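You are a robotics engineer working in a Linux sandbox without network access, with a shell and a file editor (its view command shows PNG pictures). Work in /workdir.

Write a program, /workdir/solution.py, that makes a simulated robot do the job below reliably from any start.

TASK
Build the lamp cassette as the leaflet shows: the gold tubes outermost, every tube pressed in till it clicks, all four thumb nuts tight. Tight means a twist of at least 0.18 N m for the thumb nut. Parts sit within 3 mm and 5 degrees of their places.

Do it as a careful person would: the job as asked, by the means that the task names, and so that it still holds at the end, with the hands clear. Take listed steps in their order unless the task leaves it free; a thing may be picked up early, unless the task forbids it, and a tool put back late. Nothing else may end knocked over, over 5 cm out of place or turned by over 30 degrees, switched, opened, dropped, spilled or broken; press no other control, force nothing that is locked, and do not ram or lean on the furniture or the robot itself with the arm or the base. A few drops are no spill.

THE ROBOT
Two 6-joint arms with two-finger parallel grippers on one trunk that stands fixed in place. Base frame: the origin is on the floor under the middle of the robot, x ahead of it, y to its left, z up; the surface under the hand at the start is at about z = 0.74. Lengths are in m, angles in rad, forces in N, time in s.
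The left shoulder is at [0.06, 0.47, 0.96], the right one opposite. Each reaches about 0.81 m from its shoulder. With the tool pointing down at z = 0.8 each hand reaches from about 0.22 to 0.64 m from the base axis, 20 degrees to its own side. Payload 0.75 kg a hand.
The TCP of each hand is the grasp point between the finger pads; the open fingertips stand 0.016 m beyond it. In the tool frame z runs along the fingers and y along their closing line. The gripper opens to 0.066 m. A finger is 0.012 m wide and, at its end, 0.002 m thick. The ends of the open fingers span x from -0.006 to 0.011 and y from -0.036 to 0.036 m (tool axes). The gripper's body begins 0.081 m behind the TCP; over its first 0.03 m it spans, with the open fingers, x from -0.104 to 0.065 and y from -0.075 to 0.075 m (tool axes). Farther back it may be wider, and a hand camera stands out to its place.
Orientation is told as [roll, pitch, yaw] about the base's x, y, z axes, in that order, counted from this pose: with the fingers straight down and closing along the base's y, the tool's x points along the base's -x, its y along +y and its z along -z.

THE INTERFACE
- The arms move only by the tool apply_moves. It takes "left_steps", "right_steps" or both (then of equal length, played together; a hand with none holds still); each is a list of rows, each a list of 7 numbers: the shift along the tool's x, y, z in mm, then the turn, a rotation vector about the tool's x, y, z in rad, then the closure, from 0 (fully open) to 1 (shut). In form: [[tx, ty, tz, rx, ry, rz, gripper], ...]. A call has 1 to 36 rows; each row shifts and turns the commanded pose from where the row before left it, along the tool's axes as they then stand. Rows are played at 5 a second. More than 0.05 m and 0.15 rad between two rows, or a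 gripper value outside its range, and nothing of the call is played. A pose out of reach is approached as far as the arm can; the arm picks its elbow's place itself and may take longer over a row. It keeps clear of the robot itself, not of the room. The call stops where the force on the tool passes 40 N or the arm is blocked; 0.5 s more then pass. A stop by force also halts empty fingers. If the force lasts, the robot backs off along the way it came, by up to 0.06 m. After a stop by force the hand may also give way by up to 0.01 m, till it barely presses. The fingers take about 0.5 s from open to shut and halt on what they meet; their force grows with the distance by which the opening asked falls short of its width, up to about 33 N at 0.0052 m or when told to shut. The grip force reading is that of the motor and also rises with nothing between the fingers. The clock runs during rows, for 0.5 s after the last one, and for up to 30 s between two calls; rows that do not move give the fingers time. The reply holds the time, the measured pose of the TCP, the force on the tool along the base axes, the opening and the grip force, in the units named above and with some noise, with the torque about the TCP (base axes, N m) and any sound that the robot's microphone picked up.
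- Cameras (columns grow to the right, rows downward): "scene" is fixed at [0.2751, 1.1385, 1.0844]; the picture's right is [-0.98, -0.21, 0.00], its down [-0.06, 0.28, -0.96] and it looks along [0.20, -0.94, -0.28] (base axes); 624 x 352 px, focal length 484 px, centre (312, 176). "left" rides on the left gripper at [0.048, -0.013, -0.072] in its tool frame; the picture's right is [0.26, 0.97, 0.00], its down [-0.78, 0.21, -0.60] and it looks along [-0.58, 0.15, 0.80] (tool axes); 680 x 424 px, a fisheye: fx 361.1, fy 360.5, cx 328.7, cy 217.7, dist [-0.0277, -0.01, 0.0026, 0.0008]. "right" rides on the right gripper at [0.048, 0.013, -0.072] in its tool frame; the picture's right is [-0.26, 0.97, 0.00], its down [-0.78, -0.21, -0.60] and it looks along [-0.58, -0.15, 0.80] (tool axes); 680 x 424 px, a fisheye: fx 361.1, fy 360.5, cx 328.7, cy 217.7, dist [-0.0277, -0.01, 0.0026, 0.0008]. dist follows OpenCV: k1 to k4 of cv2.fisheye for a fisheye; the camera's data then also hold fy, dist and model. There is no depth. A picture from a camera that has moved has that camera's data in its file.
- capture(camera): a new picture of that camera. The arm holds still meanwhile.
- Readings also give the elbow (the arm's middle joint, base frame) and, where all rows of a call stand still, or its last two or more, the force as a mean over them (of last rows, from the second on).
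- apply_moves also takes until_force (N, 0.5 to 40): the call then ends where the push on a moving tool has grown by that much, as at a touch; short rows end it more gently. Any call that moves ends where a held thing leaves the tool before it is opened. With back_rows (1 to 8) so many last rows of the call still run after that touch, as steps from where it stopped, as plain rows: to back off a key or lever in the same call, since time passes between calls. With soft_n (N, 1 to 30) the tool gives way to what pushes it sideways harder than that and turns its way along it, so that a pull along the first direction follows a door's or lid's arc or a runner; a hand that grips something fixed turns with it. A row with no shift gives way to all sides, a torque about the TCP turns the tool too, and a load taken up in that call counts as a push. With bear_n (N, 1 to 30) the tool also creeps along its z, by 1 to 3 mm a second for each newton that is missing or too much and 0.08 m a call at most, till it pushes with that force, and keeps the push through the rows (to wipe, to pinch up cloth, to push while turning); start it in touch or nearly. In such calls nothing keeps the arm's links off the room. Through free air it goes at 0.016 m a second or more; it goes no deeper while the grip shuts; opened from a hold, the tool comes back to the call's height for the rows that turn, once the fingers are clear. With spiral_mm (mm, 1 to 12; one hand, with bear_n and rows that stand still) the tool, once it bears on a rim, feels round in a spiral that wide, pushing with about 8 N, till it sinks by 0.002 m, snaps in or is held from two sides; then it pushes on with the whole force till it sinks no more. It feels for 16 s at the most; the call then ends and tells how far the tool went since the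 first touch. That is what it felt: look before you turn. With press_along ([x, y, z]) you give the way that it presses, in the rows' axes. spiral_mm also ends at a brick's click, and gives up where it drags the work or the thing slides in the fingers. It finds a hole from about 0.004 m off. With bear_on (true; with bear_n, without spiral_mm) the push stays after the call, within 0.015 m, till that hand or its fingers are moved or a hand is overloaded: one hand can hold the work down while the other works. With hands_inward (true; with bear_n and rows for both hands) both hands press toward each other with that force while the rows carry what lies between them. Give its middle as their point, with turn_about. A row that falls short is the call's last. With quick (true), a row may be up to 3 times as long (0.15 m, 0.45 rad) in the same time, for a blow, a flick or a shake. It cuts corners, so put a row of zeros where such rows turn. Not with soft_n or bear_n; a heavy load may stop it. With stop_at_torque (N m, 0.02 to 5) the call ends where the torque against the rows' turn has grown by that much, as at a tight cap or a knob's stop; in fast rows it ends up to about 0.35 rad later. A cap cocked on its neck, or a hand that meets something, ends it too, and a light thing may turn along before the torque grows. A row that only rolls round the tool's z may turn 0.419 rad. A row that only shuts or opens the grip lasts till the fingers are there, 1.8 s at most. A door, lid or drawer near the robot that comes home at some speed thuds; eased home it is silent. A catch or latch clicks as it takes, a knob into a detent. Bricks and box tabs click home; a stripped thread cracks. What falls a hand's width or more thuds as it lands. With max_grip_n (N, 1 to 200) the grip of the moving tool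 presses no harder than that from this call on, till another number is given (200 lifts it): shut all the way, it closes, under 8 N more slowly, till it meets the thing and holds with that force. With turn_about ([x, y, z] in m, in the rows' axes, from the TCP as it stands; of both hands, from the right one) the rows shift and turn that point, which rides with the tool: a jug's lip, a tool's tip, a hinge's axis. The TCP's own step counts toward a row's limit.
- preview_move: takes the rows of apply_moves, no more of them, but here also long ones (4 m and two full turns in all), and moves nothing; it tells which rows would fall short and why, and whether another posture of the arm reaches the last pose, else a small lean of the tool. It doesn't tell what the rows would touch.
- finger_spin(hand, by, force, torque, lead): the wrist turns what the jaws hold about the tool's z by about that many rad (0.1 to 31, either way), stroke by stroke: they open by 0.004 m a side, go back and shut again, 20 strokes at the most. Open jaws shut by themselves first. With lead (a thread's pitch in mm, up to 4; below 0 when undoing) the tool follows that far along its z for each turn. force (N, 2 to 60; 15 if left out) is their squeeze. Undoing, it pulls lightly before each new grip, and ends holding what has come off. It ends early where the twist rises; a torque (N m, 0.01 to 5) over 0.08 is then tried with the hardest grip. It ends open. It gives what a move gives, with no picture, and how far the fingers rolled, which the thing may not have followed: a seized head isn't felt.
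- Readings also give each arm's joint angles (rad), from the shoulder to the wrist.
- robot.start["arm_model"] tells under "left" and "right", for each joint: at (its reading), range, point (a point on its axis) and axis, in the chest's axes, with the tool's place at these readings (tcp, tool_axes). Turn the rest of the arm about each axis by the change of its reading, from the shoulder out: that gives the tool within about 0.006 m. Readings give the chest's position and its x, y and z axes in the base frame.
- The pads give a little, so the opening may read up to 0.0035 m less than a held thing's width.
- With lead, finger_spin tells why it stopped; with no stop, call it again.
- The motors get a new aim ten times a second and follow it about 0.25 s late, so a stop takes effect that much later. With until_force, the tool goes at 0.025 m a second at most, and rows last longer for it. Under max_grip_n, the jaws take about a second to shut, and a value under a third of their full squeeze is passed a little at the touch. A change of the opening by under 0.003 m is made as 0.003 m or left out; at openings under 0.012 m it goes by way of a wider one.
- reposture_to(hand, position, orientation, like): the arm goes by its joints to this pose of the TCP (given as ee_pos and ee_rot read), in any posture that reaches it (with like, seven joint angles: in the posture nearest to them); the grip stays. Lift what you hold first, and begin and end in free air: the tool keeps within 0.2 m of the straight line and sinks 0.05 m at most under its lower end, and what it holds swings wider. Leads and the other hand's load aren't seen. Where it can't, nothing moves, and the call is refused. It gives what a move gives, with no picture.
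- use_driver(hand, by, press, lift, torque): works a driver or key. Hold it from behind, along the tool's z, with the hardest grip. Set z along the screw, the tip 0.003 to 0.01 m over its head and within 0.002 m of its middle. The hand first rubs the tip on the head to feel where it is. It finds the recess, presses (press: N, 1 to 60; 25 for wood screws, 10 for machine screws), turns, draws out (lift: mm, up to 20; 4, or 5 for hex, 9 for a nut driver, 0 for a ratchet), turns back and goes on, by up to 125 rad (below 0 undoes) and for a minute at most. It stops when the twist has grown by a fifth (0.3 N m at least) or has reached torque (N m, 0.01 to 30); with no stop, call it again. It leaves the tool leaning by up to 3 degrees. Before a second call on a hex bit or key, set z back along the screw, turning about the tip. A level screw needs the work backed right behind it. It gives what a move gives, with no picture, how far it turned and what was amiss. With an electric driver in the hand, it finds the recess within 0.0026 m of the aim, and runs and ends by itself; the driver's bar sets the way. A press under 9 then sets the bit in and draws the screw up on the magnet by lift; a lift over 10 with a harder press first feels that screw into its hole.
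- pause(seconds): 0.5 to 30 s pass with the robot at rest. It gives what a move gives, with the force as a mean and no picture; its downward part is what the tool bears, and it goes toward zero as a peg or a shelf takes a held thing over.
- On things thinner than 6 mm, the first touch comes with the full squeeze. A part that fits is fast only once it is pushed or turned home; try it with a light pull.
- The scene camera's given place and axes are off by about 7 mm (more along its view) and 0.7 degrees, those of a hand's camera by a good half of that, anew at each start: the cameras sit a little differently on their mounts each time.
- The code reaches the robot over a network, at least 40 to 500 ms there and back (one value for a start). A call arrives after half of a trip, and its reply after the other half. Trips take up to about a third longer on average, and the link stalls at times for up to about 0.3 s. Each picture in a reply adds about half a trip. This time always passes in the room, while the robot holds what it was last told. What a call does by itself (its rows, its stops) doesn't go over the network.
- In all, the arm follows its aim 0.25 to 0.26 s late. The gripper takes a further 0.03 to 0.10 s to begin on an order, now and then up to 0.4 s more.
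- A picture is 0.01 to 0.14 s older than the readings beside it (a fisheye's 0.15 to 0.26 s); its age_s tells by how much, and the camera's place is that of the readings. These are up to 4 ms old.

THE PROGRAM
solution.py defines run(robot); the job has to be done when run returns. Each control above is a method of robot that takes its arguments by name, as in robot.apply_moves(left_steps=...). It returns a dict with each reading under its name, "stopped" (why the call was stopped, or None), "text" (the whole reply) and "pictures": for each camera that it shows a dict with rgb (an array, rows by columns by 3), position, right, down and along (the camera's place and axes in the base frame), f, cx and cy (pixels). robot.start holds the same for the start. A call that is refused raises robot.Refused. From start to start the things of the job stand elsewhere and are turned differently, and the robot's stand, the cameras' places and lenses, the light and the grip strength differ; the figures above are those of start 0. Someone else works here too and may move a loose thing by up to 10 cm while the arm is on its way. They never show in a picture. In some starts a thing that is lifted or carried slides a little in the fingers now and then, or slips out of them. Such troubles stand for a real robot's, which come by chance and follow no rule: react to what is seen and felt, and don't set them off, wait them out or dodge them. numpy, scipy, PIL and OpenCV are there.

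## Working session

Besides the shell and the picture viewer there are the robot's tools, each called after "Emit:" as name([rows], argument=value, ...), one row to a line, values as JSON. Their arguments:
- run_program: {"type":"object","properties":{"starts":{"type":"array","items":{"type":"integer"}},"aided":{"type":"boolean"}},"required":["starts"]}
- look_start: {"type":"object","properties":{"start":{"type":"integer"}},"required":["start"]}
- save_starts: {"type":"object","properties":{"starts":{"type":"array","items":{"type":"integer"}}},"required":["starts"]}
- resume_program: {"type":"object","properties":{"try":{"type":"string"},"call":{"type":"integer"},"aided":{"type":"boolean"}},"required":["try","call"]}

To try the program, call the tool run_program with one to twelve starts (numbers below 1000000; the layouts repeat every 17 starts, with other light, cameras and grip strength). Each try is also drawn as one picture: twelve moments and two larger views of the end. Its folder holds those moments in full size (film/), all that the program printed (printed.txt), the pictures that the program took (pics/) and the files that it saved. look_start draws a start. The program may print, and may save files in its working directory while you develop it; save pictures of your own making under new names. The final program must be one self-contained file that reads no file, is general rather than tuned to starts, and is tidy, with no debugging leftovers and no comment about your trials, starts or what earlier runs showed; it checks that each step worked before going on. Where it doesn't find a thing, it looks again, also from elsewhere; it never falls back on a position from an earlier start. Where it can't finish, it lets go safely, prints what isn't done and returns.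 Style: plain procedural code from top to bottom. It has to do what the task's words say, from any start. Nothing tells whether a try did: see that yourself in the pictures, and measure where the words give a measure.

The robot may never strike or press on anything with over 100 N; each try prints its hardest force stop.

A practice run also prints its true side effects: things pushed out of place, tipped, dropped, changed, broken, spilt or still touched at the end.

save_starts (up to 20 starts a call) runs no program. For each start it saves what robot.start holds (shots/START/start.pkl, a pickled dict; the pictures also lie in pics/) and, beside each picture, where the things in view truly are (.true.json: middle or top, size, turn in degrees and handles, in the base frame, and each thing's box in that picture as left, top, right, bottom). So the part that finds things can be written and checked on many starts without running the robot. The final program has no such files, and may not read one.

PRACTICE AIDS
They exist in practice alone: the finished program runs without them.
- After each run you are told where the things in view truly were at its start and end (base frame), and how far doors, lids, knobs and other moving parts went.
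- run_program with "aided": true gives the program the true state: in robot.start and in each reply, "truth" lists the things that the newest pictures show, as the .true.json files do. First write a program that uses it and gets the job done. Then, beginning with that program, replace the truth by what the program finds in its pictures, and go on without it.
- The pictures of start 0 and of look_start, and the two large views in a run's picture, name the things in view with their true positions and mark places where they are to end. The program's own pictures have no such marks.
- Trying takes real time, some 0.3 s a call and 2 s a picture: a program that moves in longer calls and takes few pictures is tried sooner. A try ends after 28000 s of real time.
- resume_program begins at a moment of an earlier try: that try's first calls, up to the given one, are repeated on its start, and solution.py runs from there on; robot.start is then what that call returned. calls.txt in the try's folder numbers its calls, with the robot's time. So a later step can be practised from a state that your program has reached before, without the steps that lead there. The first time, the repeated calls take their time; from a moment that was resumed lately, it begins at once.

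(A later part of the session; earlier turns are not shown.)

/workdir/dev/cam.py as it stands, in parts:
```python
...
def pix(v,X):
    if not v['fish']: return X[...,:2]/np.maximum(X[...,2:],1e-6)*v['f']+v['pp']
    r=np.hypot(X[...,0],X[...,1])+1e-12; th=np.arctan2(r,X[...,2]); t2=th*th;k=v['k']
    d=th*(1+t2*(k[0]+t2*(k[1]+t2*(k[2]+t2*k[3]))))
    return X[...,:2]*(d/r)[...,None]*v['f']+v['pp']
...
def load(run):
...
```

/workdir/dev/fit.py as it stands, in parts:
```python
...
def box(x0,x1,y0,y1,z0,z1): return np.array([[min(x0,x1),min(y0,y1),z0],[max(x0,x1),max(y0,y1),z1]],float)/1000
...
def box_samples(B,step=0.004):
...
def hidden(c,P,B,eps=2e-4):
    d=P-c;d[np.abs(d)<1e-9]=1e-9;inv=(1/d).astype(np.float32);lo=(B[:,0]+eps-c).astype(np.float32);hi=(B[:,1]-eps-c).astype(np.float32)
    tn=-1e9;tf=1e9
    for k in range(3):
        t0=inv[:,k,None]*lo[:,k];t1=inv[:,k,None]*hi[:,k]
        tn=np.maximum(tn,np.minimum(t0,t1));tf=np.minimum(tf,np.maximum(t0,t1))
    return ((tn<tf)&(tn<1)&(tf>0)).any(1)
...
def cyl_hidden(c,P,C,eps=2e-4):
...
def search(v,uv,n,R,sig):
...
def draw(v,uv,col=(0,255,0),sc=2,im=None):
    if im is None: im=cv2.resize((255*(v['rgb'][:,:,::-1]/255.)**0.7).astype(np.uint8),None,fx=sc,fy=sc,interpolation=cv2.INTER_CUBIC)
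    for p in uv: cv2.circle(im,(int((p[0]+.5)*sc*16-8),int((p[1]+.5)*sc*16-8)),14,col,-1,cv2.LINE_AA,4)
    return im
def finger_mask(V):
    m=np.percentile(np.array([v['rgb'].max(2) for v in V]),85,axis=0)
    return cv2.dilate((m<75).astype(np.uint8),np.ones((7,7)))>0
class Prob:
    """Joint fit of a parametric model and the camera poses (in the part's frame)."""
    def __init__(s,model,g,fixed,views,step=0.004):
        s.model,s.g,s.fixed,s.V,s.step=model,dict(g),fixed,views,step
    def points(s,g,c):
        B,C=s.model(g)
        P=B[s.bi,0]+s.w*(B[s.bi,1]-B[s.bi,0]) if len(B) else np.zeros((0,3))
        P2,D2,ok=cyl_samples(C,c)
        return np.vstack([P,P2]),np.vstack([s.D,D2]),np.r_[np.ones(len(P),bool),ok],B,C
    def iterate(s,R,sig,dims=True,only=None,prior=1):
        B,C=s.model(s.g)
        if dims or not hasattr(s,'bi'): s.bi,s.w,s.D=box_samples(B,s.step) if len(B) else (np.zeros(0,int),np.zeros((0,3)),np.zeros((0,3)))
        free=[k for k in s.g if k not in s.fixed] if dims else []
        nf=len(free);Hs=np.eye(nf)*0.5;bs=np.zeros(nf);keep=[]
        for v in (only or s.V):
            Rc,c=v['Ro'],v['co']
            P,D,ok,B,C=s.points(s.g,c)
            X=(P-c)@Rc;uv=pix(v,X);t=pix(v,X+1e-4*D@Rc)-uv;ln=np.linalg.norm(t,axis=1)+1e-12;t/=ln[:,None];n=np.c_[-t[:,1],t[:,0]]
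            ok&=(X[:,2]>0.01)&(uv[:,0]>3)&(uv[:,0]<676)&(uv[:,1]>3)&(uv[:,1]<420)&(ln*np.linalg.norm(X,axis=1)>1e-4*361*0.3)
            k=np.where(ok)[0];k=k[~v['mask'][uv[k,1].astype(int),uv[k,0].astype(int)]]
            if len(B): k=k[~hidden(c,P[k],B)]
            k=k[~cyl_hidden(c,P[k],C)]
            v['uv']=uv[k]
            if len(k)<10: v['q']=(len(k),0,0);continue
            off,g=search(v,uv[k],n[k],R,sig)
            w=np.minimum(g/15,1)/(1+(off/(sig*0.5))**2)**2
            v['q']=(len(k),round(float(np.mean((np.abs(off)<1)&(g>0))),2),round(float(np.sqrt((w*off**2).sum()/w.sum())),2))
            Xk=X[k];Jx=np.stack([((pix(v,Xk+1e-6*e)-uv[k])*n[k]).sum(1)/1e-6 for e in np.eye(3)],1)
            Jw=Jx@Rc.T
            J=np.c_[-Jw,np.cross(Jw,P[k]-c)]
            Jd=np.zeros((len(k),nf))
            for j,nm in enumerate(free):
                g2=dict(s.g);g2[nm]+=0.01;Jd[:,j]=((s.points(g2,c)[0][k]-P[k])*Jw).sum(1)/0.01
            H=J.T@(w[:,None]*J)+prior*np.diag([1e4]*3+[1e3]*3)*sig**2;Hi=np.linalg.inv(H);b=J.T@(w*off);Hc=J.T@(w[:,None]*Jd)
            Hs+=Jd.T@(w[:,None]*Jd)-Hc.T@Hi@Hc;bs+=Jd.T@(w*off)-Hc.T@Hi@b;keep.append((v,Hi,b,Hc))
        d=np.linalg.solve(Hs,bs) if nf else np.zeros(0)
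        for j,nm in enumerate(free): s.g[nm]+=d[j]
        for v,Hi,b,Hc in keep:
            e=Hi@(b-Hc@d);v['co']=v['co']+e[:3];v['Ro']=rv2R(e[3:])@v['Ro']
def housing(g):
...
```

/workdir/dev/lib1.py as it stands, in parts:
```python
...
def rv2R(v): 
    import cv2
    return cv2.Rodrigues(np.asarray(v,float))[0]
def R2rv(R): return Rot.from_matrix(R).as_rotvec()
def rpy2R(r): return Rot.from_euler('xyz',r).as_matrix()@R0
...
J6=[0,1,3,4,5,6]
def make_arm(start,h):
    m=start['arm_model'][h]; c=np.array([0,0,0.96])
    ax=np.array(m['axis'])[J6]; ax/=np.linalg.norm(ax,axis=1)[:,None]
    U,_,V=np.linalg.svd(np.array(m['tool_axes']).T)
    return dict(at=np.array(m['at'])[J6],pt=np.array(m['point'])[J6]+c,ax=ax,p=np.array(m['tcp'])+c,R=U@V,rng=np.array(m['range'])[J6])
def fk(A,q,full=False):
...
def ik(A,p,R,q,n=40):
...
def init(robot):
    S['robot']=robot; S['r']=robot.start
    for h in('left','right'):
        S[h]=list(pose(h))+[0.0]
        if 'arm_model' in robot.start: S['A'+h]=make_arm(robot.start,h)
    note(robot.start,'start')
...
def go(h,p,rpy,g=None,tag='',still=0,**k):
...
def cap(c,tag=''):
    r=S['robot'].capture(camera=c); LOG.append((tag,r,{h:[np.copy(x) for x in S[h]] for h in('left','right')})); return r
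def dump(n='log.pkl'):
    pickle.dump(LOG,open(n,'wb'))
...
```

```bash
cd /workdir; cat > dev/ba3.py <<'E'
import sys; sys.path.insert(0,'dev')
from fit import *
from scipy.optimize import least_squares
np.set_printoptions(precision=2,suppress=True,linewidth=200)
st,V=load('004_start15')
m=finger_mask(V[:60])
g,F=pickle.load(open('d/hfit.pkl','rb'))
V=V[:35];h='left';A=make_arm(st,h)
pb=Prob(housing,g,['X1','LY1','Y1'],V)
Rm=np.mean([rpy2R(v['r'][h+'_ee_rot']).T@v['R'] for v in V],0);U,_,W=np.linalg.svd(Rm);Rm=U@W
cm=np.mean([rpy2R(v['r'][h+'_ee_rot']).T@(v['c']-v['r'][h+'_ee_pos']) for v in V],0)
print(Rm,cm*1000)
for v,(Ro,co,q) in zip(V,F):
    v['Ro'],v['co'],v['q'],v['mask']=Ro,co,q,m
    v['qq']=ik(A,v['c']-v['R']@Rm.T@cm,v['R']@Rm.T,np.array(v['r'][h+'_joint angles'])[J6])[0]
def pred(x,v):
    p,R,J,P,W=fk(A,v['qq'],True)
    lever=np.cross(W,p-P)[:,2]
    dq=x[:6]/57.3+np.r_[0,x[15:17]*lever[1:3],0,x[17]*lever[4],0]/57.3
    pt,Rt=fk(A,v['qq']+dq)
    Rh=rv2R([0,0,np.radians(-1+x[14])]);th=np.array([0.325+x[12]/1000,0.153+x[13]/1000,0.74])
    return Rh.T@Rt@rv2R(x[9:12]/57.3)@Rm,Rh.T@(pt+Rt@(cm+x[6:9]/1000)-th)
def obs(R,sg):
    for v in V:
        P,D,ok,B,C=pb.points(pb.g,v['co']);Rc,c=v['Ro'],v['co']
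        X=(P-c)@Rc;uv=pix(v,X);t=pix(v,X+1e-4*D@Rc)-uv;t/=np.linalg.norm(t,axis=1)[:,None]+1e-12;n=np.c_[-t[:,1],t[:,0]]
        ok&=(X[:,2]>0.01)&(uv[:,0]>3)&(uv[:,0]<676)&(uv[:,1]>3)&(uv[:,1]<420)
        k=np.where(ok)[0];k=k[~m[uv[k,1].astype(int),uv[k,0].astype(int)]];k=k[~hidden(c,P[k],B)];k=k[~cyl_hidden(c,P[k],C)]
        off,gg=search(v,uv[k],n[k],R,sg);v['uv']=uv[k];v['in']=np.mean((np.abs(off)<1)&(gg>0));j=gg>8;k=k[j]
        v['o']=(P[k],uv[k]+off[j,None]*n[k],n[k])
def res(x):
    r=[]
    for v in V:
        Ro,co=pred(x,v);P,uv,n=v['o'];v2=dict(v,f=v['f']+x[18],pp=v['pp']+x[19:21],k=v['k']+[x[21]/100,0,0,0])
        r.append(((pix(v2,(P-co)@Ro)-uv)*n).sum(1))
    return np.r_[np.concatenate(r),x/np.r_[[4]*6,[3]*3,[.4]*3,.4,.4,.3,2,2,2,2,2,2,1]*3]
x=np.zeros(22);x[:6]=[3,.5,0,-5.5,-2.2,-1]
pb.bi,pb.w,pb.D=box_samples(housing(g)[0],0.004)
VV=V;V=[v for v in VV if v['q'][1]>0.55]
for it in range(6):
    obs(4,2);x=least_squares(res,x,loss='cauchy',f_scale=0.7,max_nfev=12).x
    if it==0: V=VV
    for v in V: v['Ro'],v['co']=pred(x,v)
    print(x)
obs(3,1.2);print(np.array([v['in'] for v in V]))
for v in V:
    R1,c1=v['Ro'],v['co']
    for R,sg in[(4,2)]*4+[(3,1.2)]*5: pb.iterate(R,sg,False,[v],prior=0.01)
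    tip=R1@Rm.T@(-cm)+c1; tip2=v['Ro']@Rm.T@(-cm)+v['co']
    print(v['q'],(tip2-tip)*1000,np.degrees(R2rv(v['Ro']@R1.T)))
for R,sg in[(3,1.2)]*7: pb.iterate(R,sg,prior=0.01)
print({k:round(float(x),1) for k,x in pb.g.items()})
pickle.dump((pb.g,[(v['Ro'],v['co'],v['q']) for v in V]),open('d/hfit2.pkl','wb'));pickle.dump((x,Rm,cm),open('d/x15.pkl','wb'))
cv2.imwrite('v/a.png',np.vstack([draw(V[i],V[i]['uv'])[::-1,::-1] for i in(21,)]))
E
export OMP_NUM_THREADS=1; time python3 dev/ba3.py
```

```text
[[ 0.26 -0.78 -0.58]
 [ 0.97  0.21  0.15]
 [ 0.   -0.6   0.8 ]] [ 48.56 -12.79 -72.8 ]
[ 2.13  0.98 -0.19 -4.95 -1.89 -2.27 -1.64 -0.26  2.82 -0.45 -0.01  0.01  2.31 -0.   -0.7   0.63  0.86 -1.43 -2.73  2.78 -1.27  0.04]
[ 2.1   0.83 -0.04 -4.98 -1.89 -2.45 -1.56 -0.45  3.62 -0.23 -0.43  0.01  2.77 -0.   -0.69  0.67  1.21 -0.55 -1.01 -0.27  0.97 -0.07]
[ 2.05  1.11 -0.23 -4.96 -1.94 -2.45 -1.83 -0.31  3.46 -0.13 -0.15  0.01  3.07  0.   -0.64  1.01  0.68 -0.49 -2.3   0.19 -1.39 -0.  ]
[ 2.07  1.02 -0.12 -4.97 -1.88 -2.4  -1.73 -0.22  4.04 -0.21 -0.18  0.01  2.97  0.   -0.64  0.98  1.12 -1.14 -2.54  0.86 -0.85  0.05]
[ 2.07  0.99 -0.09 -4.97 -1.89 -2.43 -1.73 -0.25  4.13 -0.17 -0.21  0.01  3.02  0.   -0.65  0.96  1.15 -0.91 -2.26  0.37 -0.79 -0.01]
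[ 2.06  1.01 -0.11 -4.97 -1.88 -2.42 -1.75 -0.22  4.13 -0.18 -0.21  0.01  3.07  0.   -0.64  0.98  1.13 -1.05 -2.38  0.56 -0.8   0.01]
[0.6  0.6  0.65 0.5  0.64 0.57 0.57 0.56 0.64 0.56 0.63 0.52 0.58 0.52 0.64 0.58 0.66 0.55 0.6  0.56 0.46 0.43 0.59 0.37 0.5  0.55 0.54 0.41 0.32 0.39 0.46 0.39 0.34 0.43 0.4 ]
(1139, 0.74, 0.32) [-7.62  3.02  3.05] [-0.75 -1.42 -0.47]
(875, 0.71, 0.33) [-6.    3.03  0.28] [-0.65 -1.35 -0.67]
(1210, 0.71, 0.33) [-3.6   2.62  1.98] [-0.55 -0.58 -0.36]
(1122, 0.74, 0.31) [-0.52  0.63  2.42] [-0.09  0.05 -0.22]
(1217, 0.74, 0.32) [-6.03  1.48  2.18] [-0.28 -0.9  -0.19]
(1008, 0.81, 0.31) [-2.38 -0.51  2.71] [ 0.31 -0.37  0.01]
(1311, 0.76, 0.35) [-2.65 -5.73  1.86] [ 1.11 -0.26  0.05]
(1151, 0.74, 0.31) [ 0.08 -1.03  2.52] [ 0.49  0.08 -0.11]
(1166, 0.73, 0.31) [-8.3   2.49  0.95] [-0.48 -1.37 -0.32]
(1031, 0.75, 0.28) [-1.75  0.39  2.26] [ 0.05 -0.23 -0.12]
(1205, 0.72, 0.31) [-5.78  2.4   2.32] [-0.59 -1.04 -0.41]
(958, 0.73, 0.31) [-0.51 -0.67  2.36] [ 0.07  0.07 -0.1 ]
(1151, 0.75, 0.35) [-4.41  1.34  3.96] [-0.45 -0.86 -0.24]
(1088, 0.77, 0.31) [-1.82 -1.39  2.09] [ 0.14 -0.34 -0.11]
(1189, 0.77, 0.36) [-2.64  0.66  3.  ] [-0.25 -0.57 -0.12]
(1201, 0.76, 0.34) [-3.22 -0.38  1.7 ] [-0.08 -0.68 -0.2 ]
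(1262, 0.75, 0.34) [0.58 0.52 2.16] [-0.11  0.02  0.09]
(1162, 0.73, 0.36) [-0.76 -0.43  2.13] [-0.02 -0.31 -0.09]
(1194, 0.74, 0.35) [-2.6   0.72  3.31] [-0.34 -0.54 -0.13]
(1172, 0.75, 0.34) [-3.22 -0.82  1.68] [ 0.05 -0.7  -0.19]
(623, 0.67, 0.32) [-3.42 -0.77  2.03] [ 0.34 -1.96 -0.04]
(683, 0.65, 0.34) [-3.39 -0.37  1.38] [ 0.18 -1.99 -0.15]
(703, 0.61, 0.39) [-1.47 -0.    0.54] [ 0.11 -0.94 -0.09]
(347, 0.63, 0.34) [-1.4   0.42  2.56] [-0.18 -0.39 -0.24]
(554, 0.64, 0.35) [-0.25 -0.13  0.78] [ 0.25  0.02 -0.1 ]
(613, 0.65, 0.33) [-0.48 -0.48 -0.49] [ 0.28 -0.37  0.02]
(508, 0.67, 0.3) [-0.18  0.34  1.08] [ 0.1  -0.05  0.05]
(759, 0.63, 0.32) [-0.83 -0.02  0.68] [ 0.21 -0.32  0.02]
(1023, 0.58, 0.37) [-0.83 -0.29  1.58] [ 0.35 -0.31 -0.01]
(1121, 0.55, 0.38) [-0.27 -0.02  1.23] [-0.02 -0.14 -0.1 ]
(569, 0.64, 0.37) [-0.31 -0.46  1.93] [-0.2  -0.11  0.08]
(532, 0.62, 0.34) [ 0.06 -0.57  2.52] [-0.28 -0.35  0.02]
(579, 0.52, 0.36) [0.47 0.14 0.94] [-0.37  0.25  0.21]
(459, 0.49, 0.37) [ 1.34 -1.72  2.54] [0.31 0.86 0.26]
(935, 0.6, 0.36) [ 0.32 -0.48  1.93] [-0.14  0.06  0.08]
{'X1': 125.0, 'X0': 96.8, 'Y1': 117.0, 'Y0': 109.1, 'H': 46.5, 'SX': 109.8, 'SY': 79.9, 'ST': 63.5, 'PX': 80.6, 'PH': 43.2, 'RX': 74.4, 'RH': 19.1, 'CX0': 78.2, 'CX1': 91.4, 'CH': 32.8, 'LX': 68.5, 'LH': 44.2, 'LY': 114.2, 'LY1': 117.0, 'ZF': 6.6, 'SH': 38.4, 'SR': 2.3, 'CP': 34.0, 'CG': 9.3, 'CT': 1.7}
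real	0m21.771s
user	0m21.490s
sys	0m0.247s
```

View /workdir/v/a.png

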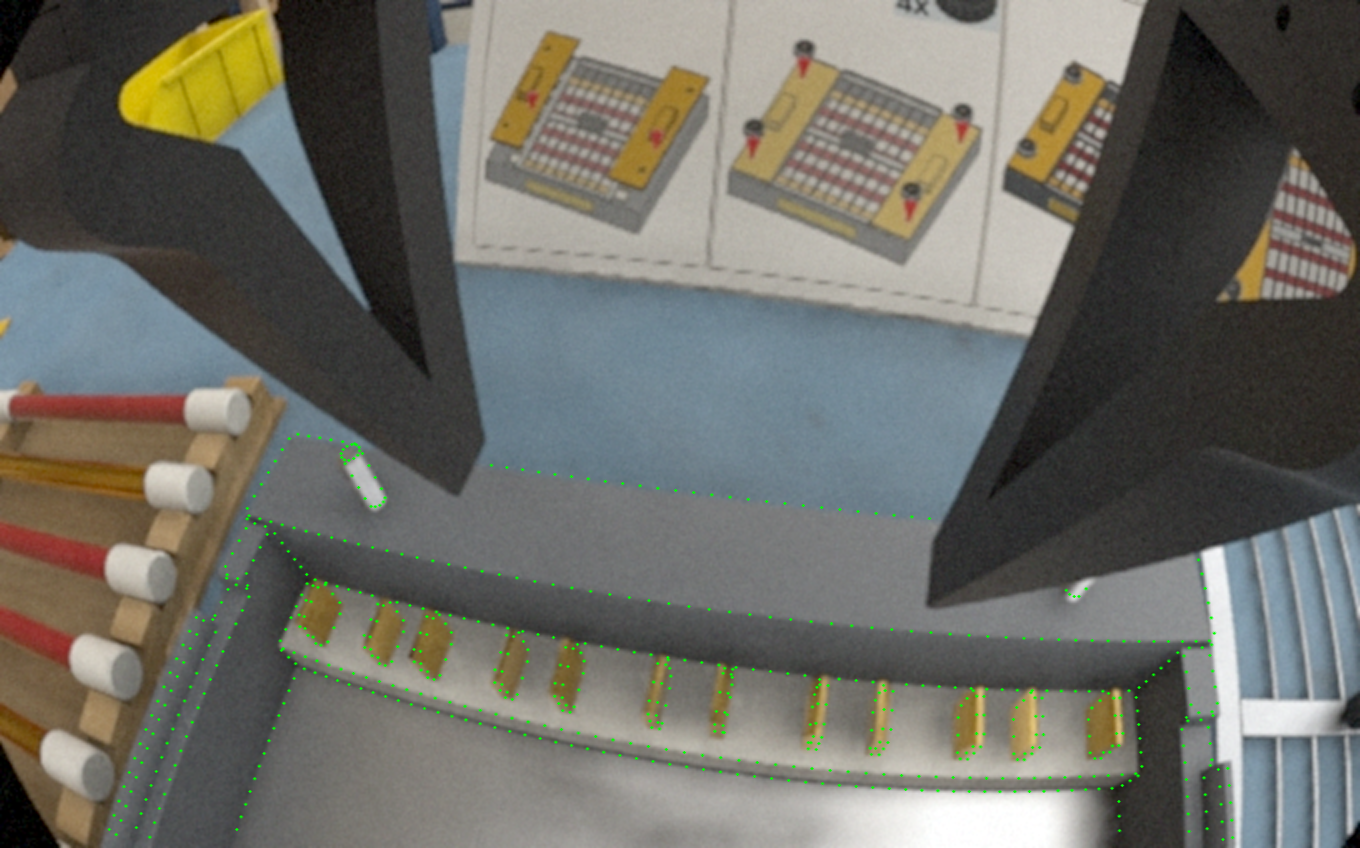

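```bash
cd /workdir; python3 - <<'E'
s=open('dev/fit.py').read()
s=s.replace("""            Rc,c=v['Ro'],v['co']
            P,D,ok,B,C=s.points(s.g,c)
""","""            Rc,c=v['Ro'],v['co']
            v.update(lens(v,s.g))
            P,D,ok,B,C=s.points(s.g,c)
""")
s=s.replace("""                g2=dict(s.g);g2[nm]+=0.01;Jd[:,j]=((s.points(g2,c)[0][k]-P[k])*Jw).sum(1)/0.01
""","""                g2=dict(s.g);g2[nm]+=0.01
                if nm[0]=='d': Jd[:,j]=((pix(dict(v,**lens(v,g2)),Xk)-uv[k])*n[k]).sum(1)/0.01
                else: Jd[:,j]=((s.points(g2,c)[0][k]-P[k])*Jw).sum(1)/0.01
""")
s=s.replace("class Prob:","""def lens(v,g):
    if 'f0' not in v: v['f0'],v['pp0'],v['k0']=v['f'],v['pp'],v['k']
    return dict(f=v['f0']+g.get('df',0)+np.array([0,g.get('dfy',0)]),pp=v['pp0']+[g.get('dcx',0),g.get('dcy',0)],k=v['k0']+[g.get('dk',0)/100,0,0,0])
class Prob:""")
open('dev/fit.py','w').write(s)
E
cat > dev/ba4.py <<'E'
import sys; sys.path.insert(0,'dev')
from fit import *
np.set_printoptions(precision=2,suppress=True,linewidth=200)
st,V=load('004_start15')
m=finger_mask(V[:60])
g,F=pickle.load(open('d/hfit2.pkl','rb'))
V=V[:35];print(V[0]['f'],V[0]['pp'],V[0]['k'])
for v,(Ro,co,q) in zip(V,F): v['Ro'],v['co'],v['q'],v['mask']=Ro,co,q,m
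g.update(df=0,dfy=0,dcx=0,dcy=0,dk=0)
pb=Prob(housing,g,['X1','LY1','Y1'],V)
for k in range(3):
    for R,sg in[(3,1.2)]*8: pb.iterate(R,sg,prior=0.003)
    print({k:round(float(x),2) for k,x in pb.g.items()});print(np.mean([v['q'] for v in V],0))
pickle.dump((pb.g,[(v['Ro'],v['co'],v['q']) for v in V]),open('d/hfit.pkl','wb'))
E
export OMP_NUM_THREADS=1; time python3 dev/ba4.py; python3 dev/em.py | cut -c1-170; grep -h '"f"' shots/*/pics/000_left.json | python3 -c "
import sys,re
for m in re.findall(r'\"f\".*?model',sys.stdin.read()): print(m)"
```

```text
[361.1 360.5] [328.7 217.7] [-0.03 -0.01  0.    0.  ]
{'X1': 125.0, 'X0': 96.81, 'Y1': 117.0, 'Y0': 109.22, 'H': 46.46, 'SX': 109.64, 'SY': 79.95, 'ST': 63.66, 'PX': 80.56, 'PH': 43.33, 'RX': 74.35, 'RH': 19.11, 'CX0': 78.26, 'CX1': 91.4, 'CH': 32.82, 'LX': 68.49, 'LH': 44.27, 'LY': 114.36, 'LY1': 117.0, 'ZF': 6.42, 'SH': 38.33, 'SR': 2.29, 'CP': 34.09, 'CG': 9.25, 'CT': 1.61, 'df': -4.68, 'dfy': -0.39, 'dcx': 0.96, 'dcy': -3.23, 'dk': 0.25}
[939.31   0.7    0.32]
{'X1': 125.0, 'X0': 96.81, 'Y1': 117.0, 'Y0': 109.28, 'H': 46.43, 'SX': 109.6, 'SY': 79.99, 'ST': 63.67, 'PX': 80.54, 'PH': 43.34, 'RX': 74.31, 'RH': 19.13, 'CX0': 78.26, 'CX1': 91.41, 'CH': 32.84, 'LX': 68.42, 'LH': 44.32, 'LY': 114.43, 'LY1': 117.0, 'ZF': 6.38, 'SH': 38.3, 'SR': 2.28, 'CP': 34.11, 'CG': 9.25, 'CT': 1.6, 'df': -6.49, 'dfy': -0.56, 'dcx': 1.05, 'dcy': -4.29, 'dk': 0.39}
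[941.86   0.7    0.32]
{'X1': 125.0, 'X0': 96.8, 'Y1': 117.0, 'Y0': 109.31, 'H': 46.39, 'SX': 109.55, 'SY': 79.99, 'ST': 63.74, 'PX': 80.54, 'PH': 43.34, 'RX': 74.29, 'RH': 19.12, 'CX0': 78.26, 'CX1': 91.42, 'CH': 32.8, 'LX': 68.34, 'LH': 44.37, 'LY': 114.47, 'LY1': 117.0, 'ZF': 6.36, 'SH': 38.29, 'SR': 2.25, 'CP': 34.13, 'CG': 9.26, 'CT': 1.6, 'df': -7.65, 'dfy': -0.68, 'dcx': 0.91, 'dcy': -4.99, 'dk': 0.47}
[941.46   0.7    0.32]
0 0.76 dp [ -3.5  -0.7 -14.4] drot [ 0.9 -5.8 -3.3] tool [-1.8 -5.8  2.9] dq [ 2.6 -3.   6.4 -5.5 -6.5 -2.9] q [0.8 0.4 1.  0.2 1.9 0.8] [ 48.9 -13.1 -72.7]
1 0.72 dp [  3.9  -3.8 -10.1] drot [ 0.9 -5.4 -5.8] tool [-1.  -5.5  5.7] dq [ 2.4  0.1  1.9 -5.3 -4.3 -1.9] q [ 1.   0.2  1.7 -0.   1.3  1. ] [ 48.8 -12.7 -73. ]
2 0.73 dp [  0.3  -3.9 -14.4] drot [ 1.  -5.  -3.3] tool [-5.1 -2.8  1.9] dq [ 2.5 -1.5  4.8 -5.2 -5.5 -1.9] q [0.9 0.5 1.  0.  2.  0.1] [ 49.1 -12.9 -72.8]
3 0.76 dp [ 7.4 -8.  -8.3] drot [ 1.9 -4.4 -5.7] tool [-4.6 -1.7  5.5] dq [ 2.4  1.7 -0.6 -5.  -2.3 -1.6] q [ 0.9  0.1  1.8 -0.   1.3  0.1] 
4 0.75 dp [  0.4  -6.6 -10.3] drot [ 1.3 -5.3 -3.9] tool [-6.2  1.3  2.2] dq [ 3.  -0.7  3.3 -5.3 -4.5 -0.6] q [ 1.   0.4  1.1 -0.2  1.9 -0.6] 
5 0.79 dp [  3.2 -10.1  -8.9] drot [ 2.8 -5.1 -5.4] tool [-5.2  2.8  5.2] dq [ 3.6  1.4 -0.1 -5.9 -2.6  0.2] q [ 0.8  0.1  1.8 -0.   1.3 -0.7] 
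6 0.78 dp [  5.3 -18.4  -7.7] drot [ 3.3 -4.6 -4.4] tool [-2.5  5.6  3.8] dq [ 3.5  3.2 -1.8 -5.7 -1.1 -0.7] q [ 1.1  0.2  1.4 -0.3  1.7 -1.3] 
7 0.76 dp [  3.6 -11.1  -9. ] drot [ 3.3 -4.7 -5.5] tool [-1.4  5.6  5.5] dq [ 3.6  1.7 -0.5 -5.9 -2.2 -0.3] q [ 0.8  0.2  1.7 -0.   1.3 -1.5] 
8 0.73 dp [ -2.2  -5.4 -13.2] drot [ 1.2 -5.6 -3.6] tool [-6.5 -0.9  1.8] dq [ 3.2 -1.7  5.1 -5.5 -5.7 -0.7] q [ 1.   0.4  1.  -0.1  2.  -0.3] 
9 0.75 dp [ 5.4 -7.8 -8.9] drot [ 2.1 -4.8 -5.7] tool [-5.3  0.3  5.5] dq [ 2.9  1.3  0.1 -5.3 -2.8 -1.1] q [ 0.9  0.1  1.8 -0.   1.3 -0.3] 
10 0.71 dp [ -1.9  -2.1 -14.6] drot [ 0.8 -5.4 -3.3] tool [-3.7 -4.7  2.2] dq [ 2.5 -2.6  6.2 -5.4 -6.3 -2.5] q [0.9 0.5 1.  0.1 2.  0.5] 
11 0.79 dp [ 7.3 -7.4 -8.3] drot [ 1.6 -4.4 -5.6] tool [-3.3 -3.6  5.5] dq [ 2.1  1.5 -0.4 -4.8 -2.4 -2. ] q [ 1.   0.2  1.7 -0.   1.3  0.6] 
12 0.76 dp [ -3.   -1.3 -14.7] drot [ 1.4 -5.9 -3.4] tool [ 0.  -6.   3.5] dq [ 2.7 -2.4  5.3 -5.5 -5.8 -2.8] q [0.7 0.3 1.2 0.3 1.8 1.2] 
13 0.76 dp [ 6.5 -7.8 -9.2] drot [ 1.7 -4.5 -5.3] tool [ 0.2 -5.   5.2] dq [ 2.2  1.6 -0.5 -5.  -2.2 -1.8] q [ 1.   0.3  1.6 -0.   1.3  1.4] 
14 0.80 dp [ -2.7  -0.6 -15.1] drot [ 1.8 -6.  -3.6] tool [ 2.5 -5.2  4.3] dq [ 2.7 -2.   4.7 -5.3 -5.6 -2.7] q [0.7 0.2 1.3 0.3 1.6 1.6] 
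15 0.78 dp [ 3.1 -3.7 -9.1] drot [ 1.  -5.2 -5.2] tool [ 3.5 -4.   5.2] dq [ 2.2 -0.2  2.1 -5.  -4.1 -1.9] q [ 1.   0.3  1.5 -0.   1.3  1.9] 
16 0.77 dp [  3.8  -1.4 -13.4] drot [ 2.1 -5.1 -3.6] tool [ 4.  -2.2  4.8] dq [ 2.  -0.2  2.4 -4.6 -4.2 -2.4] q [0.7 0.1 1.5 0.2 1.3 2.3] 
17 0.74 dp [ 3.  -3.1 -9.3] drot [ 1.2 -5.  -5. ] tool [ 5.  -1.2  4.9] dq [ 2.  -0.2  2.1 -4.8 -4.  -1.9] q [ 0.9  0.4  1.4 -0.   1.4  2.5] 
18 0.77 dp [ -3.6  -0.7 -15. ] drot [ 1.5 -6.1 -3.5] tool [ 1.7 -5.7  4. ] dq [ 2.7 -2.3  5.2 -5.4 -5.9 -2.8] q [0.7 0.3 1.3 0.3 1.7 1.4] 
19 0.75 dp [ 3.  -4.1 -9. ] drot [ 1.1 -5.3 -5.4] tool [ 2.6 -4.8  5.4] dq [ 2.3 -0.   1.8 -5.1 -3.9 -1.8] q [ 1.   0.3  1.5 -0.   1.3  1.7] 
20 0.70 dp [ 1.5 -5.1 -7. ] drot [ 2.9 -5.8 -6.6] tool [-2.8 -5.9  6.6] dq [ 3.1 -0.3  2.2 -6.8 -4.9  0. ] q [ 0.6  0.4  1.7 -0.   1.   0.6] 
21 0.70 dp [ 1.  -5.5 -7.3] drot [ 2.1 -6.3 -6.4] tool [-2.1 -6.3  6.4] dq [ 2.9 -0.6  2.6 -6.5 -5.3 -0.6] q [ 0.7  0.5  1.5 -0.   1.1  0.7] 
22 0.71 dp [ 0.4 -6.  -7.4] drot [ 1.7 -6.9 -5.9] tool [-1.6 -6.9  5.9] dq [ 2.8 -1.   3.3 -6.6 -5.8 -0.7] q [ 0.8  0.7  1.2 -0.   1.2  0.8] 
23 0.60 dp [ 2.2 -7.7 -5.5] drot [ 1.5 -4.9 -5.7] tool [-4.6 -2.4  5.6] dq [ 2.1  0.3  0.6 -4.9 -3.  -2. ] q [ 0.8  0.7  1.1 -0.   1.3  0. ] 
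24 0.65 dp [  0.7 -11.1  -9.1] drot [ 1.4 -4.8 -6.2] tool [-5.   1.4  6. ] dq [ 2.6  1.7 -1.1 -5.4 -1.9 -1.1] q [ 1.   0.6  1.4 -0.   1.1 -0.6] 
25 0.64 dp [  1.2 -11.9  -8.5] drot [ 0.7 -3.8 -6.9] tool [-4.   0.6  6.8] dq [ 2.3  2.1 -1.7 -4.6 -1.3 -2.1] q [ 1.2  0.5  1.7 -0.   1.  -0.4] 
26 0.68 dp [ -0.1 -10.5  -7.7] drot [ 0.5 -3.8 -7. ] tool [-2.7  3.   6.9] dq [ 2.5  1.6 -0.9 -4.6 -1.9 -1.9] q [ 1.1  0.4  1.8 -0.   1.  -1.2] 
27 0.59 dp [  1.2 -11.2  -9. ] drot [ 1.1 -3.9 -7. ] tool [-4.1  1.2  6.9] dq [ 2.9  2.2 -1.2 -5.2 -1.9 -0.7] q [ 1.1  0.3  2.  -0.   0.9 -0.5] 
28 0.57 dp [  2.  -10.6  -8.1] drot [ 1.8 -3.6 -7.3] tool [-3.8  1.8  7.2] dq [ 3.4  2.4 -1.2 -5.6 -1.6  0. ] q [ 1.   0.1  2.2 -0.   0.8 -0.6] 
29 0.56 dp [ 4.1 -8.5 -8.1] drot [ 0.6 -3.4 -7.1] tool [-0.5 -3.4  7.1] dq [ 1.9  1.8 -0.8 -4.2 -2.1 -2.6] q [ 1.1  0.2  2.  -0.   0.9  1.1] 
30 0.64 dp [ 2.7 -3.4 -5.4] drot [ 0.9 -4.7 -6.3] tool [ 2.4 -4.2  6.3] dq [ 1.7 -0.6  2.2 -4.3 -4.6 -2.7] q [ 0.7  0.5  1.5 -0.   1.1  1.4] 
31 0.68 dp [ 2.2 -2.5 -5.9] drot [ 1.8 -4.6 -6.8] tool [ 4.  -3.1  6.7] dq [ 2.1 -0.4  2.1 -5.  -4.4 -1.9] q [ 0.6  0.4  1.7 -0.   1.   1.9] 
32 0.54 dp [ 3.2 -1.7 -8.8] drot [ 1.1 -3.2 -6.8] tool [ 3.3 -1.2  6.7] dq [ 1.6  0.7  1.1 -3.9 -3.6 -2.7] q [ 0.7  0.2  2.1 -0.   0.9  2.3] 
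33 0.50 dp [ 4.8 -5.3 -6.2] drot [ 0.3 -1.6 -7.2] tool [ 1.8 -0.3  7.1] dq [ 0.9  1.6 -0.6 -2.2 -1.8 -4.7] q [ 0.9  0.1  2.3 -0.   0.8  2.5] 
34 0.65 dp [ 3.3 -5.1 -7.9] drot [ 1.  -4.  -6.8] tool [ 2.9 -2.9  6.8] dq [ 1.9  0.8  0.5 -4.5 -3.1 -2.4] q [ 0.9  0.4  1.8 -0.   1.   1.9] 
"f": 361.1, "cx": 328.7, "cy": 217.7, "fy": 360.5, "dist": [-0.0277, -0.01, 0.0026, 0.0008], "model
"f": 361.1, "cx": 328.7, "cy": 217.7, "fy": 360.5, "dist": [-0.0277, -0.01, 0.0026, 0.0008], "model
"f": 361.1, "cx": 328.7, "cy": 217.7, "fy": 360.5, "dist": [-0.0277, -0.01, 0.0026, 0.0008], "model
"f": 361.1, "cx": 328.7, "cy": 217.7, "fy": 360.5, "dist": [-0.0277, -0.01, 0.0026, 0.0008], "model
"f": 361.1, "cx": 328.7, "cy": 217.7, "fy": 360.5, "dist": [-0.0277, -0.01, 0.0026, 0.0008], "model
"f": 361.1, "cx": 328.7, "cy": 217.7, "fy": 360.5, "dist": [-0.0277, -0.01, 0.0026, 0.0008], "model
"f": 361.1, "cx": 328.7, "cy": 217.7, "fy": 360.5, "dist": [-0.0277, -0.01, 0.0026, 0.0008], "model
"f": 361.1, "cx": 328.7, "cy": 217.7, "fy": 360.5, "dist": [-0.0277, -0.01, 0.0026, 0.0008], "model
"f": 361.1, "cx": 328.7, "cy": 217.7, "fy": 360.5, "dist": [-0.0277, -0.01, 0.0026, 0.0008], "model
"f": 361.1, "cx": 328.7, "cy": 217.7, "fy": 360.5, "dist": [-0.0277, -0.01, 0.0026, 0.0008], "model
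"f": 361.1, "cx": 328.7, "cy": 217.7, "fy": 360.5, "dist": [-0.0277, -0.01, 0.0026, 0.0008], "model
"f": 361.1, "cx": 328.7, "cy": 217.7, "fy": 360.5, "dist": [-0.0277, -0.01, 0.0026, 0.0008], "model
"f": 361.1, "cx": 328.7, "cy": 217.7, "fy": 360.5, "dist": [-0.0277, -0.01, 0.0026, 0.0008], "model
"f": 361.1, "cx": 328.7, "cy": 217.7, "fy": 360.5, "dist": [-0.0277, -0.01, 0.0026, 0.0008], "model
"f": 361.1, "cx": 328.7, "cy": 217.7, "fy": 360.5, "dist": [-0.0277, -0.01, 0.0026, 0.0008], "model
"f": 361.1, "cx": 328.7, "cy": 217.7, "fy": 360.5, "dist": [-0.0277, -0.01, 0.0026, 0.0008], "model
"f": 361.1, "cx": 328.7, "cy": 217.7, "fy": 360.5, "dist": [-0.0277, -0.01, 0.0026, 0.0008], "model
real	0m18.277s
user	0m18.085s
sys	0m0.166s
```

```bash
cd /workdir; cat dev/lib1.py > solution.py; cat >> solution.py <<'E'
def tr():
    r=cap('scene')
    print([(t['name'],t['centre'],t['yaw']) for t in r['truth'] if 'housing' in t['name']])
def run(robot):
    init(robot)
    go('right',[0.30,-0.35,1.0],[0,0,0])
    go('left',[0.44,0.17,0.9],[0,0,0],1)
    go('left',[0.44,0.17,0.785],[0,0,0],1,still=2); tr()
    for x in np.arange(0.42,0.29,-0.02):
        go('left',[x,0.17,0.785],[0,0,0],1,step=0.005); tr()
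    go('left',[0.35,0.17,0.785],[0,0,0],1)
    go('left',[0.35,0.17,0.95],[0,0,0],1)
    dump()
E
```

```text
(no output)
```

Emit:
run_program(starts=[4], aided=true)

```text
start 4: the program ran to its end; ended at 24 s after 20 calls; force stops 0; side effects: none; picture: runs/006_start4/film.png
truly, at the start (base frame, m): cassette housing middle [0.503, 0.149, 0.771], turned 80.0 degrees; wire guard middle [0.635, -0.137, 0.753], turned -178.0 degrees; end cover middle [0.504, 0.552, 0.75], turned -92.0 degrees; end cover middle [0.497, -0.248, 0.75], turned -3.0 degrees; gold quartz tube middle [0.493, 0.405, 0.761], turned -90.0 degrees; ruby quartz tube middle [0.459, 0.405, 0.761], turned -90.0 degrees; ruby quartz tube middle [0.527, 0.405, 0.761], turned -90.0 degrees; ruby quartz tube middle [0.629, 0.405, 0.761], turned -90.0 degrees; ruby quartz tube middle [0.561, 0.405, 0.761], turned -90.0 degrees; gold quartz tube middle [0.595, 0.405, 0.761], turned -90.0 degrees; thumb nut middle [0.344, 0.512, 0.749], turned -133.0 degrees; thumb nut middle [0.566, 0.669, 0.749], turned -100.0 degrees; thumb nut middle [0.378, 0.363, 0.749], turned 151.0 degrees; thumb nut middle [0.476, 0.633, 0.749], turned -112.0 degrees; lamp cradle middle [0.545, 0.405, 0.749], turned -90.0 degrees
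truly, at the end (base frame, m): cassette housing middle [0.419, 0.158, 0.771], turned 83.0 degrees; wire guard middle [0.635, -0.137, 0.753], turned -178.0 degrees; end cover middle [0.504, 0.552, 0.75], turned -92.0 degrees; end cover middle [0.497, -0.248, 0.75], turned -3.0 degrees; gold quartz tube middle [0.493, 0.405, 0.761], turned -90.0 degrees; ruby quartz tube middle [0.459, 0.405, 0.761], turned -90.0 degrees; ruby quartz tube middle [0.527, 0.405, 0.761], turned -90.0 degrees; ruby quartz tube middle [0.629, 0.405, 0.761], turned -90.0 degrees; ruby quartz tube middle [0.561, 0.405, 0.761], turned -90.0 degrees; gold quartz tube middle [0.595, 0.405, 0.761], turned -90.0 degrees; thumb nut middle [0.344, 0.512, 0.749], turned -133.0 degrees; thumb nut middle [0.566, 0.669, 0.749], turned -100.0 degrees; thumb nut middle [0.378, 0.363, 0.749], turned 151.0 degrees; thumb nut middle [0.476, 0.633, 0.749], turned -112.0 degrees; lamp cradle middle [0.545, 0.405, 0.749], turned -90.0 degrees
 t 3.0 cmd [ 0.3  -0.35  1.  ] err [2.4 1.5 0.8] [0.4  0.17 0.29] F [8.3, 4.8, 1.1] w 0.0659 None []
 t 5.8 cmd [0.44 0.17 0.9 ] err [-1.7  2.8  2. ] [ 0.4  -0.17  0.12] F [-12.5, 10.1, -1.8] w 0.0 None []
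 t 7.7 cmd [0.44  0.17  0.785] err [ 0.9 -1.   4.8] [ 0.12 -0.57  0.12] F [3.1, -2.2, 3.6] w 0.0 None []
[('cassette housing', [0.503, 0.149, 0.771], 80.0)]
 t 9.5 cmd [0.42  0.17  0.785] err [  0.2   4.4 -12. ] [1.49 0.98 0.1 ] F [12.4, -9.8, -5.6] w 0.0 None []
[('cassette housing', [0.503, 0.149, 0.771], 80.0)]
 t 11.4 cmd [0.4   0.17  0.785] err [11.6  6.7 -8.5] [ 0.69 -0.74  0.41] F [25.3, -13.7, -9.8] w 0.0 None []
[('cassette housing', [0.502, 0.149, 0.771], 80.0)]
 t 13.2 cmd [0.38  0.17  0.785] err [16.3  8.3 -4.9] [ 0.69 -1.32  0.41] F [26.9, -11.3, -5.5] w 0.0 None []
[('cassette housing', [0.488, 0.152, 0.771], 81.0)]
 t 15.0 cmd [0.36  0.17  0.785] err [18.8  8.5 -1.8] [ 0.52 -1.77  0.41] F [26.6, -7.6, -3.6] w 0.0 None []
[('cassette housing', [0.473, 0.154, 0.771], 81.0)]
 t 16.8 cmd [0.34  0.17  0.785] err [20.7  8.   0.4] [ 0.3  -2.06  0.52] F [24.2, -8.0, -4.1] w 0.0 None []
[('cassette housing', [0.455, 0.155, 0.771], 82.0)]
 t 18.6 cmd [0.32  0.17  0.785] err [21.8  7.1  1.2] [ 0.01 -2.29  0.57] F [25.9, -8.3, 0.4] w 0.0 None []
[('cassette housing', [0.437, 0.156, 0.771], 82.0)]
 t 20.4 cmd [0.3   0.17  0.785] err [23.6  6.6  1.2] [ 0.01 -2.29  0.57] F [24.5, -7.3, 2.0] w 0.0 None []
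[('cassette housing', [0.419, 0.158, 0.771], 83.0)]
 t 21.6 cmd [0.35  0.17  0.785] err [ 0.3  2.7 -0.1] [ 0.52 -0.57  0.  ] F [-8.8, 9.3, 1.8] w 0.0 None []
 t 23.5 cmd [0.35 0.17 0.95] err [  0.6   4.4 -15.8] [1.77 0.69 0.28] F [-0.1, 1.9, -7.4] w 0.0 None []
```

```bash
cd /workdir; cat >> dev/fit.py <<'E'
def cyl(a,b,r,n): return (np.array(a,float)/1000,np.array(b,float)/1000,r/1000,n)
def cradle(g):
    globals().update(g);B=[box(-BX,BX,-BY,BY,0,BZ)];C=[]
    for a in(-1,1):
        B.append(box(a*RX0,a*RX1,-BY,BY,BZ,RZ))
        for i in range(7):
            y=(i-3)*34;B.append(box(a*RX0,a*RX1,max(y-TW,-BY),min(y+TW,BY),RZ,TZ))
    for i in range(6):
        y=(i-2.5)*34+g.get('o%d'%i,0);x=g.get('x%d'%i,0)
        C+=[cyl([x-GL,y,Z],[x+GL,y,Z],GR,30),cyl([x-TL,y,Z],[x-GL,y,Z],CR,5),cyl([x+GL,y,Z],[x+TL,y,Z],CR,5)]
    return np.array(B),C
def cover(g):
    globals().update(g)
    return np.array([box(-PW,PW,-PL,PL,0,PT),box(HX-HW,HX+HW,-HL,HL,PT,HH)]),[cyl([OX,s*OY,PT-0.05],[OX,s*OY,PT],OR,0) for s in(-1,1)]
def nut(g):
    globals().update(g)
    return np.zeros((0,2,3)),[cyl([0,0,N0],[0,0,N1],NR,4),cyl([0,0,0],[0,0,N0],UR,3),cyl([0,0,N1],[0,0,N1+0.05],IR,0),cyl([0,0,N1+0.05],[0,0,N1+0.1],JR,0)]
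def guard(g):
    globals().update(g);B=[box(-GX+FW,GX-FW,-MW,MW,0,GT),box(-HL,HL,-HW,HW,GT,HH)];C=[]
    for a in(-1,1): B+=[box(a*GX,a*(GX-FW),-GY,GY,0,GT),box(-GX+FW,GX-FW,a*GY,a*(GY-EW),0,GT)]
    for i in range(7): C.append(cyl([(i-3)*WP,-GY+EW,WZ],[(i-3)*WP,GY-EW,WZ],WR,40))
    return np.array(B),C
E
cat > dev/ba5.py <<'E'
import sys; sys.path.insert(0,'dev')
from fit import *
np.set_printoptions(precision=2,suppress=True,linewidth=200)
st,V=load('004_start15')
x,Rm,cm=pickle.load(open('d/x15.pkl','rb'))
h='left';A=make_arm(st,h);m=finger_mask(V[:60])
def pred(v,pos,yaw):
    qq=ik(A,v['c']-v['R']@Rm.T@cm,v['R']@Rm.T,np.array(v['r'][h+'_joint angles'])[J6])[0]
    p,R,J,P,W=fk(A,qq,True)
    lever=np.cross(W,p-P)[:,2]
    dq=x[:6]/57.3+np.r_[0,x[15:17]*lever[1:3],0,x[17]*lever[4],0]/57.3
    pt,Rt=fk(A,qq+dq)
    Rh=rv2R([0,0,np.radians(yaw)]);th=np.array([*pos,0.74])
    v['Ro'],v['co'],v['mask']=Rh.T@Rt@rv2R(x[9:12]/57.3)@Rm,Rh.T@(pt+Rt@(cm+x[6:9]/1000)-th),m
L=dict(df=-4,dcx=0.8,dcy=-2)
rng=np.random.default_rng(0)
def run(model,g,fixed,VV,ns=6,dp=0.003,dr=0.008,prior=0.1):
    pb=Prob(model,dict(g,**L),fixed+list(L),VV)
    for rep in range(2):
      for v in VV:
        R1,c1=v['Ro'],v['co'];best=None
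        for k in range(ns):
            v['Ro']=rv2R(rng.normal(size=3)*dr*(k>0))@R1;v['co']=c1+rng.normal(size=3)*dp*(k>0)
            for R,sg in[(14,7)]*3+[(8,3.5)]*3+[(5,2)]*4+[(3,1.5)]*2: pb.iterate(R,sg,False,[v],prior=prior)
            if best is None or v['q'][1]>best[0][1]: best=(v['q'],v['Ro'],v['co'])
        v['q'],v['Ro'],v['co']=best
      for R,sg in[(10,5)]*4+[(6,3)]*6+[(4,2)]*10: pb.iterate(R,sg,prior=prior/5)
    print({k:round(float(x),1) for k,x in pb.g.items()});print([v['q'][:2] for v in VV])
w=sys.argv[1]
if w=='T':
    VV=V[35:47]
    for v in VV: pred(v,[0.383+0.002,0.408-0.003],-84)
    run(cradle,dict(BX=97,BY=106,BZ=6,RX0=78,RX1=92,RZ=12,TW=7,TZ=18,Z=20.5,GL=75,TL=95,GR=5.5,CR=8,**{'x%d'%i:0 for i in range(6)},**{'o%d'%i:0 for i in range(6)}),['TL'],VV);show=[1,5]
if w=='C':
    VV=V[50:60]
    for v in VV: pred(v,[0.426+0.002,0.629-0.004],-66)
    run(cover,dict(PW=27,PL=111.5,PT=2,HX=9,HW=8,HL=25,HH=20,OX=12,OY=80,OR=3.5),['PL'],VV);show=[3,4]
if w=='G':
    h='right';A=make_arm(st,h);VV=V[60:72];m=finger_mask(V[60:75])
    L=dict(df=0,dcx=0,dcy=0)
    for v in VV:
        r=v['r'];p=np.array(r[h+'_ee_pos']);R=rpy2R(r[h+'_ee_rot']);Rm=R.T@v['R'];cm=R.T@(v['c']-p)
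        Rt=rv2R(np.radians([-2.4,1.6,6.4]))@R;pt=p+[0.0,0.0,0.005];Rh=rv2R([0,0,np.radians(84)])
        v['Ro'],v['co'],v['mask']=Rh.T@Rt@Rm,Rh.T@(pt+Rt@cm-[0.407,-0.073,0.74]),m
    run(guard,dict(GX=78,GY=112,GT=4,FW=9,EW=9,MW=6,HL=20,HW=5,HH=26,WP=17.5,WZ=2,WR=1),['GX','GY'],VV,ns=25,dp=0.006,dr=0.02,prior=0.03);show=[1,5]
cv2.imwrite(f'v/{w}.png',np.hstack([cv2.resize(draw(VV[i],VV[i]['uv'])[::-1,::-1][150:,300:1150],None,fx=0.85,fy=0.85,interpolation=cv2.INTER_AREA) for i in show]))
E
export OMP_NUM_THREADS=1; (python3 dev/ba5.py T; python3 dev/ba5.py C) & python3 dev/ba5.py G; wait; python3 -c "
import cv2,numpy as np
cv2.imwrite('v/a.png',np.vstack([cv2.imread(f'v/{w}.png') for w in 'TCG']))"
```

```text
{'GX': 78.0, 'GY': 112.0, 'GT': -0.1, 'FW': 9.5, 'EW': 7.4, 'MW': 6.0, 'HL': 19.1, 'HW': 6.0, 'HH': 21.4, 'WP': 15.2, 'WZ': 0.7, 'WR': -0.5, 'df': 0.0, 'dcx': 0.0, 'dcy': 0.0}
[(56, 0.95), (51, 0.8), (46, 0.89), (59, 0.92), (35, 0.94), (55, 1.0), (39, 0.79), (59, 0.81), (56, 0.96), (69, 0.81), (50, 0.96), (56, 0.91)]
{'BX': 94.4, 'BY': 104.7, 'BZ': 5.3, 'RX0': 76.2, 'RX1': 93.3, 'RZ': 15.9, 'TW': 9.2, 'TZ': 15.9, 'Z': 19.6, 'GL': 73.3, 'TL': 95.0, 'GR': 4.8, 'CR': 6.9, 'x0': 0.2, 'x1': 0.1, 'x2': 0.1, 'x3': 0.1, 'x4': 0.1, 'x5': 0.2, 'o0': -0.5, 'o1': -0.2, 'o2': -2.2, 'o3': -2.1, 'o4': -1.9, 'o5': -2.0, 'df': -4.0, 'dcx': 0.8, 'dcy': -2.0}
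[(1134, 0.83), (719, 0.73), (1131, 0.82), (942, 0.71), (917, 0.82), (677, 0.72), (1106, 0.82), (717, 0.75), (1130, 0.84), (874, 0.8), (1392, 0.86), (670, 0.8)]
{'PW': 27.1, 'PL': 111.5, 'PT': 0.1, 'HX': 8.1, 'HW': 8.1, 'HL': 25.3, 'HH': 17.9, 'OX': 12.3, 'OY': 79.8, 'OR': 3.5, 'df': -4.0, 'dcx': 0.8, 'dcy': -2.0}
[(39, 1.0), (38, 0.97), (37, 0.92), (38, 0.95), (34, 1.0), (39, 0.92), (38, 1.0), (38, 0.97), (37, 0.89), (42, 0.88)]
```

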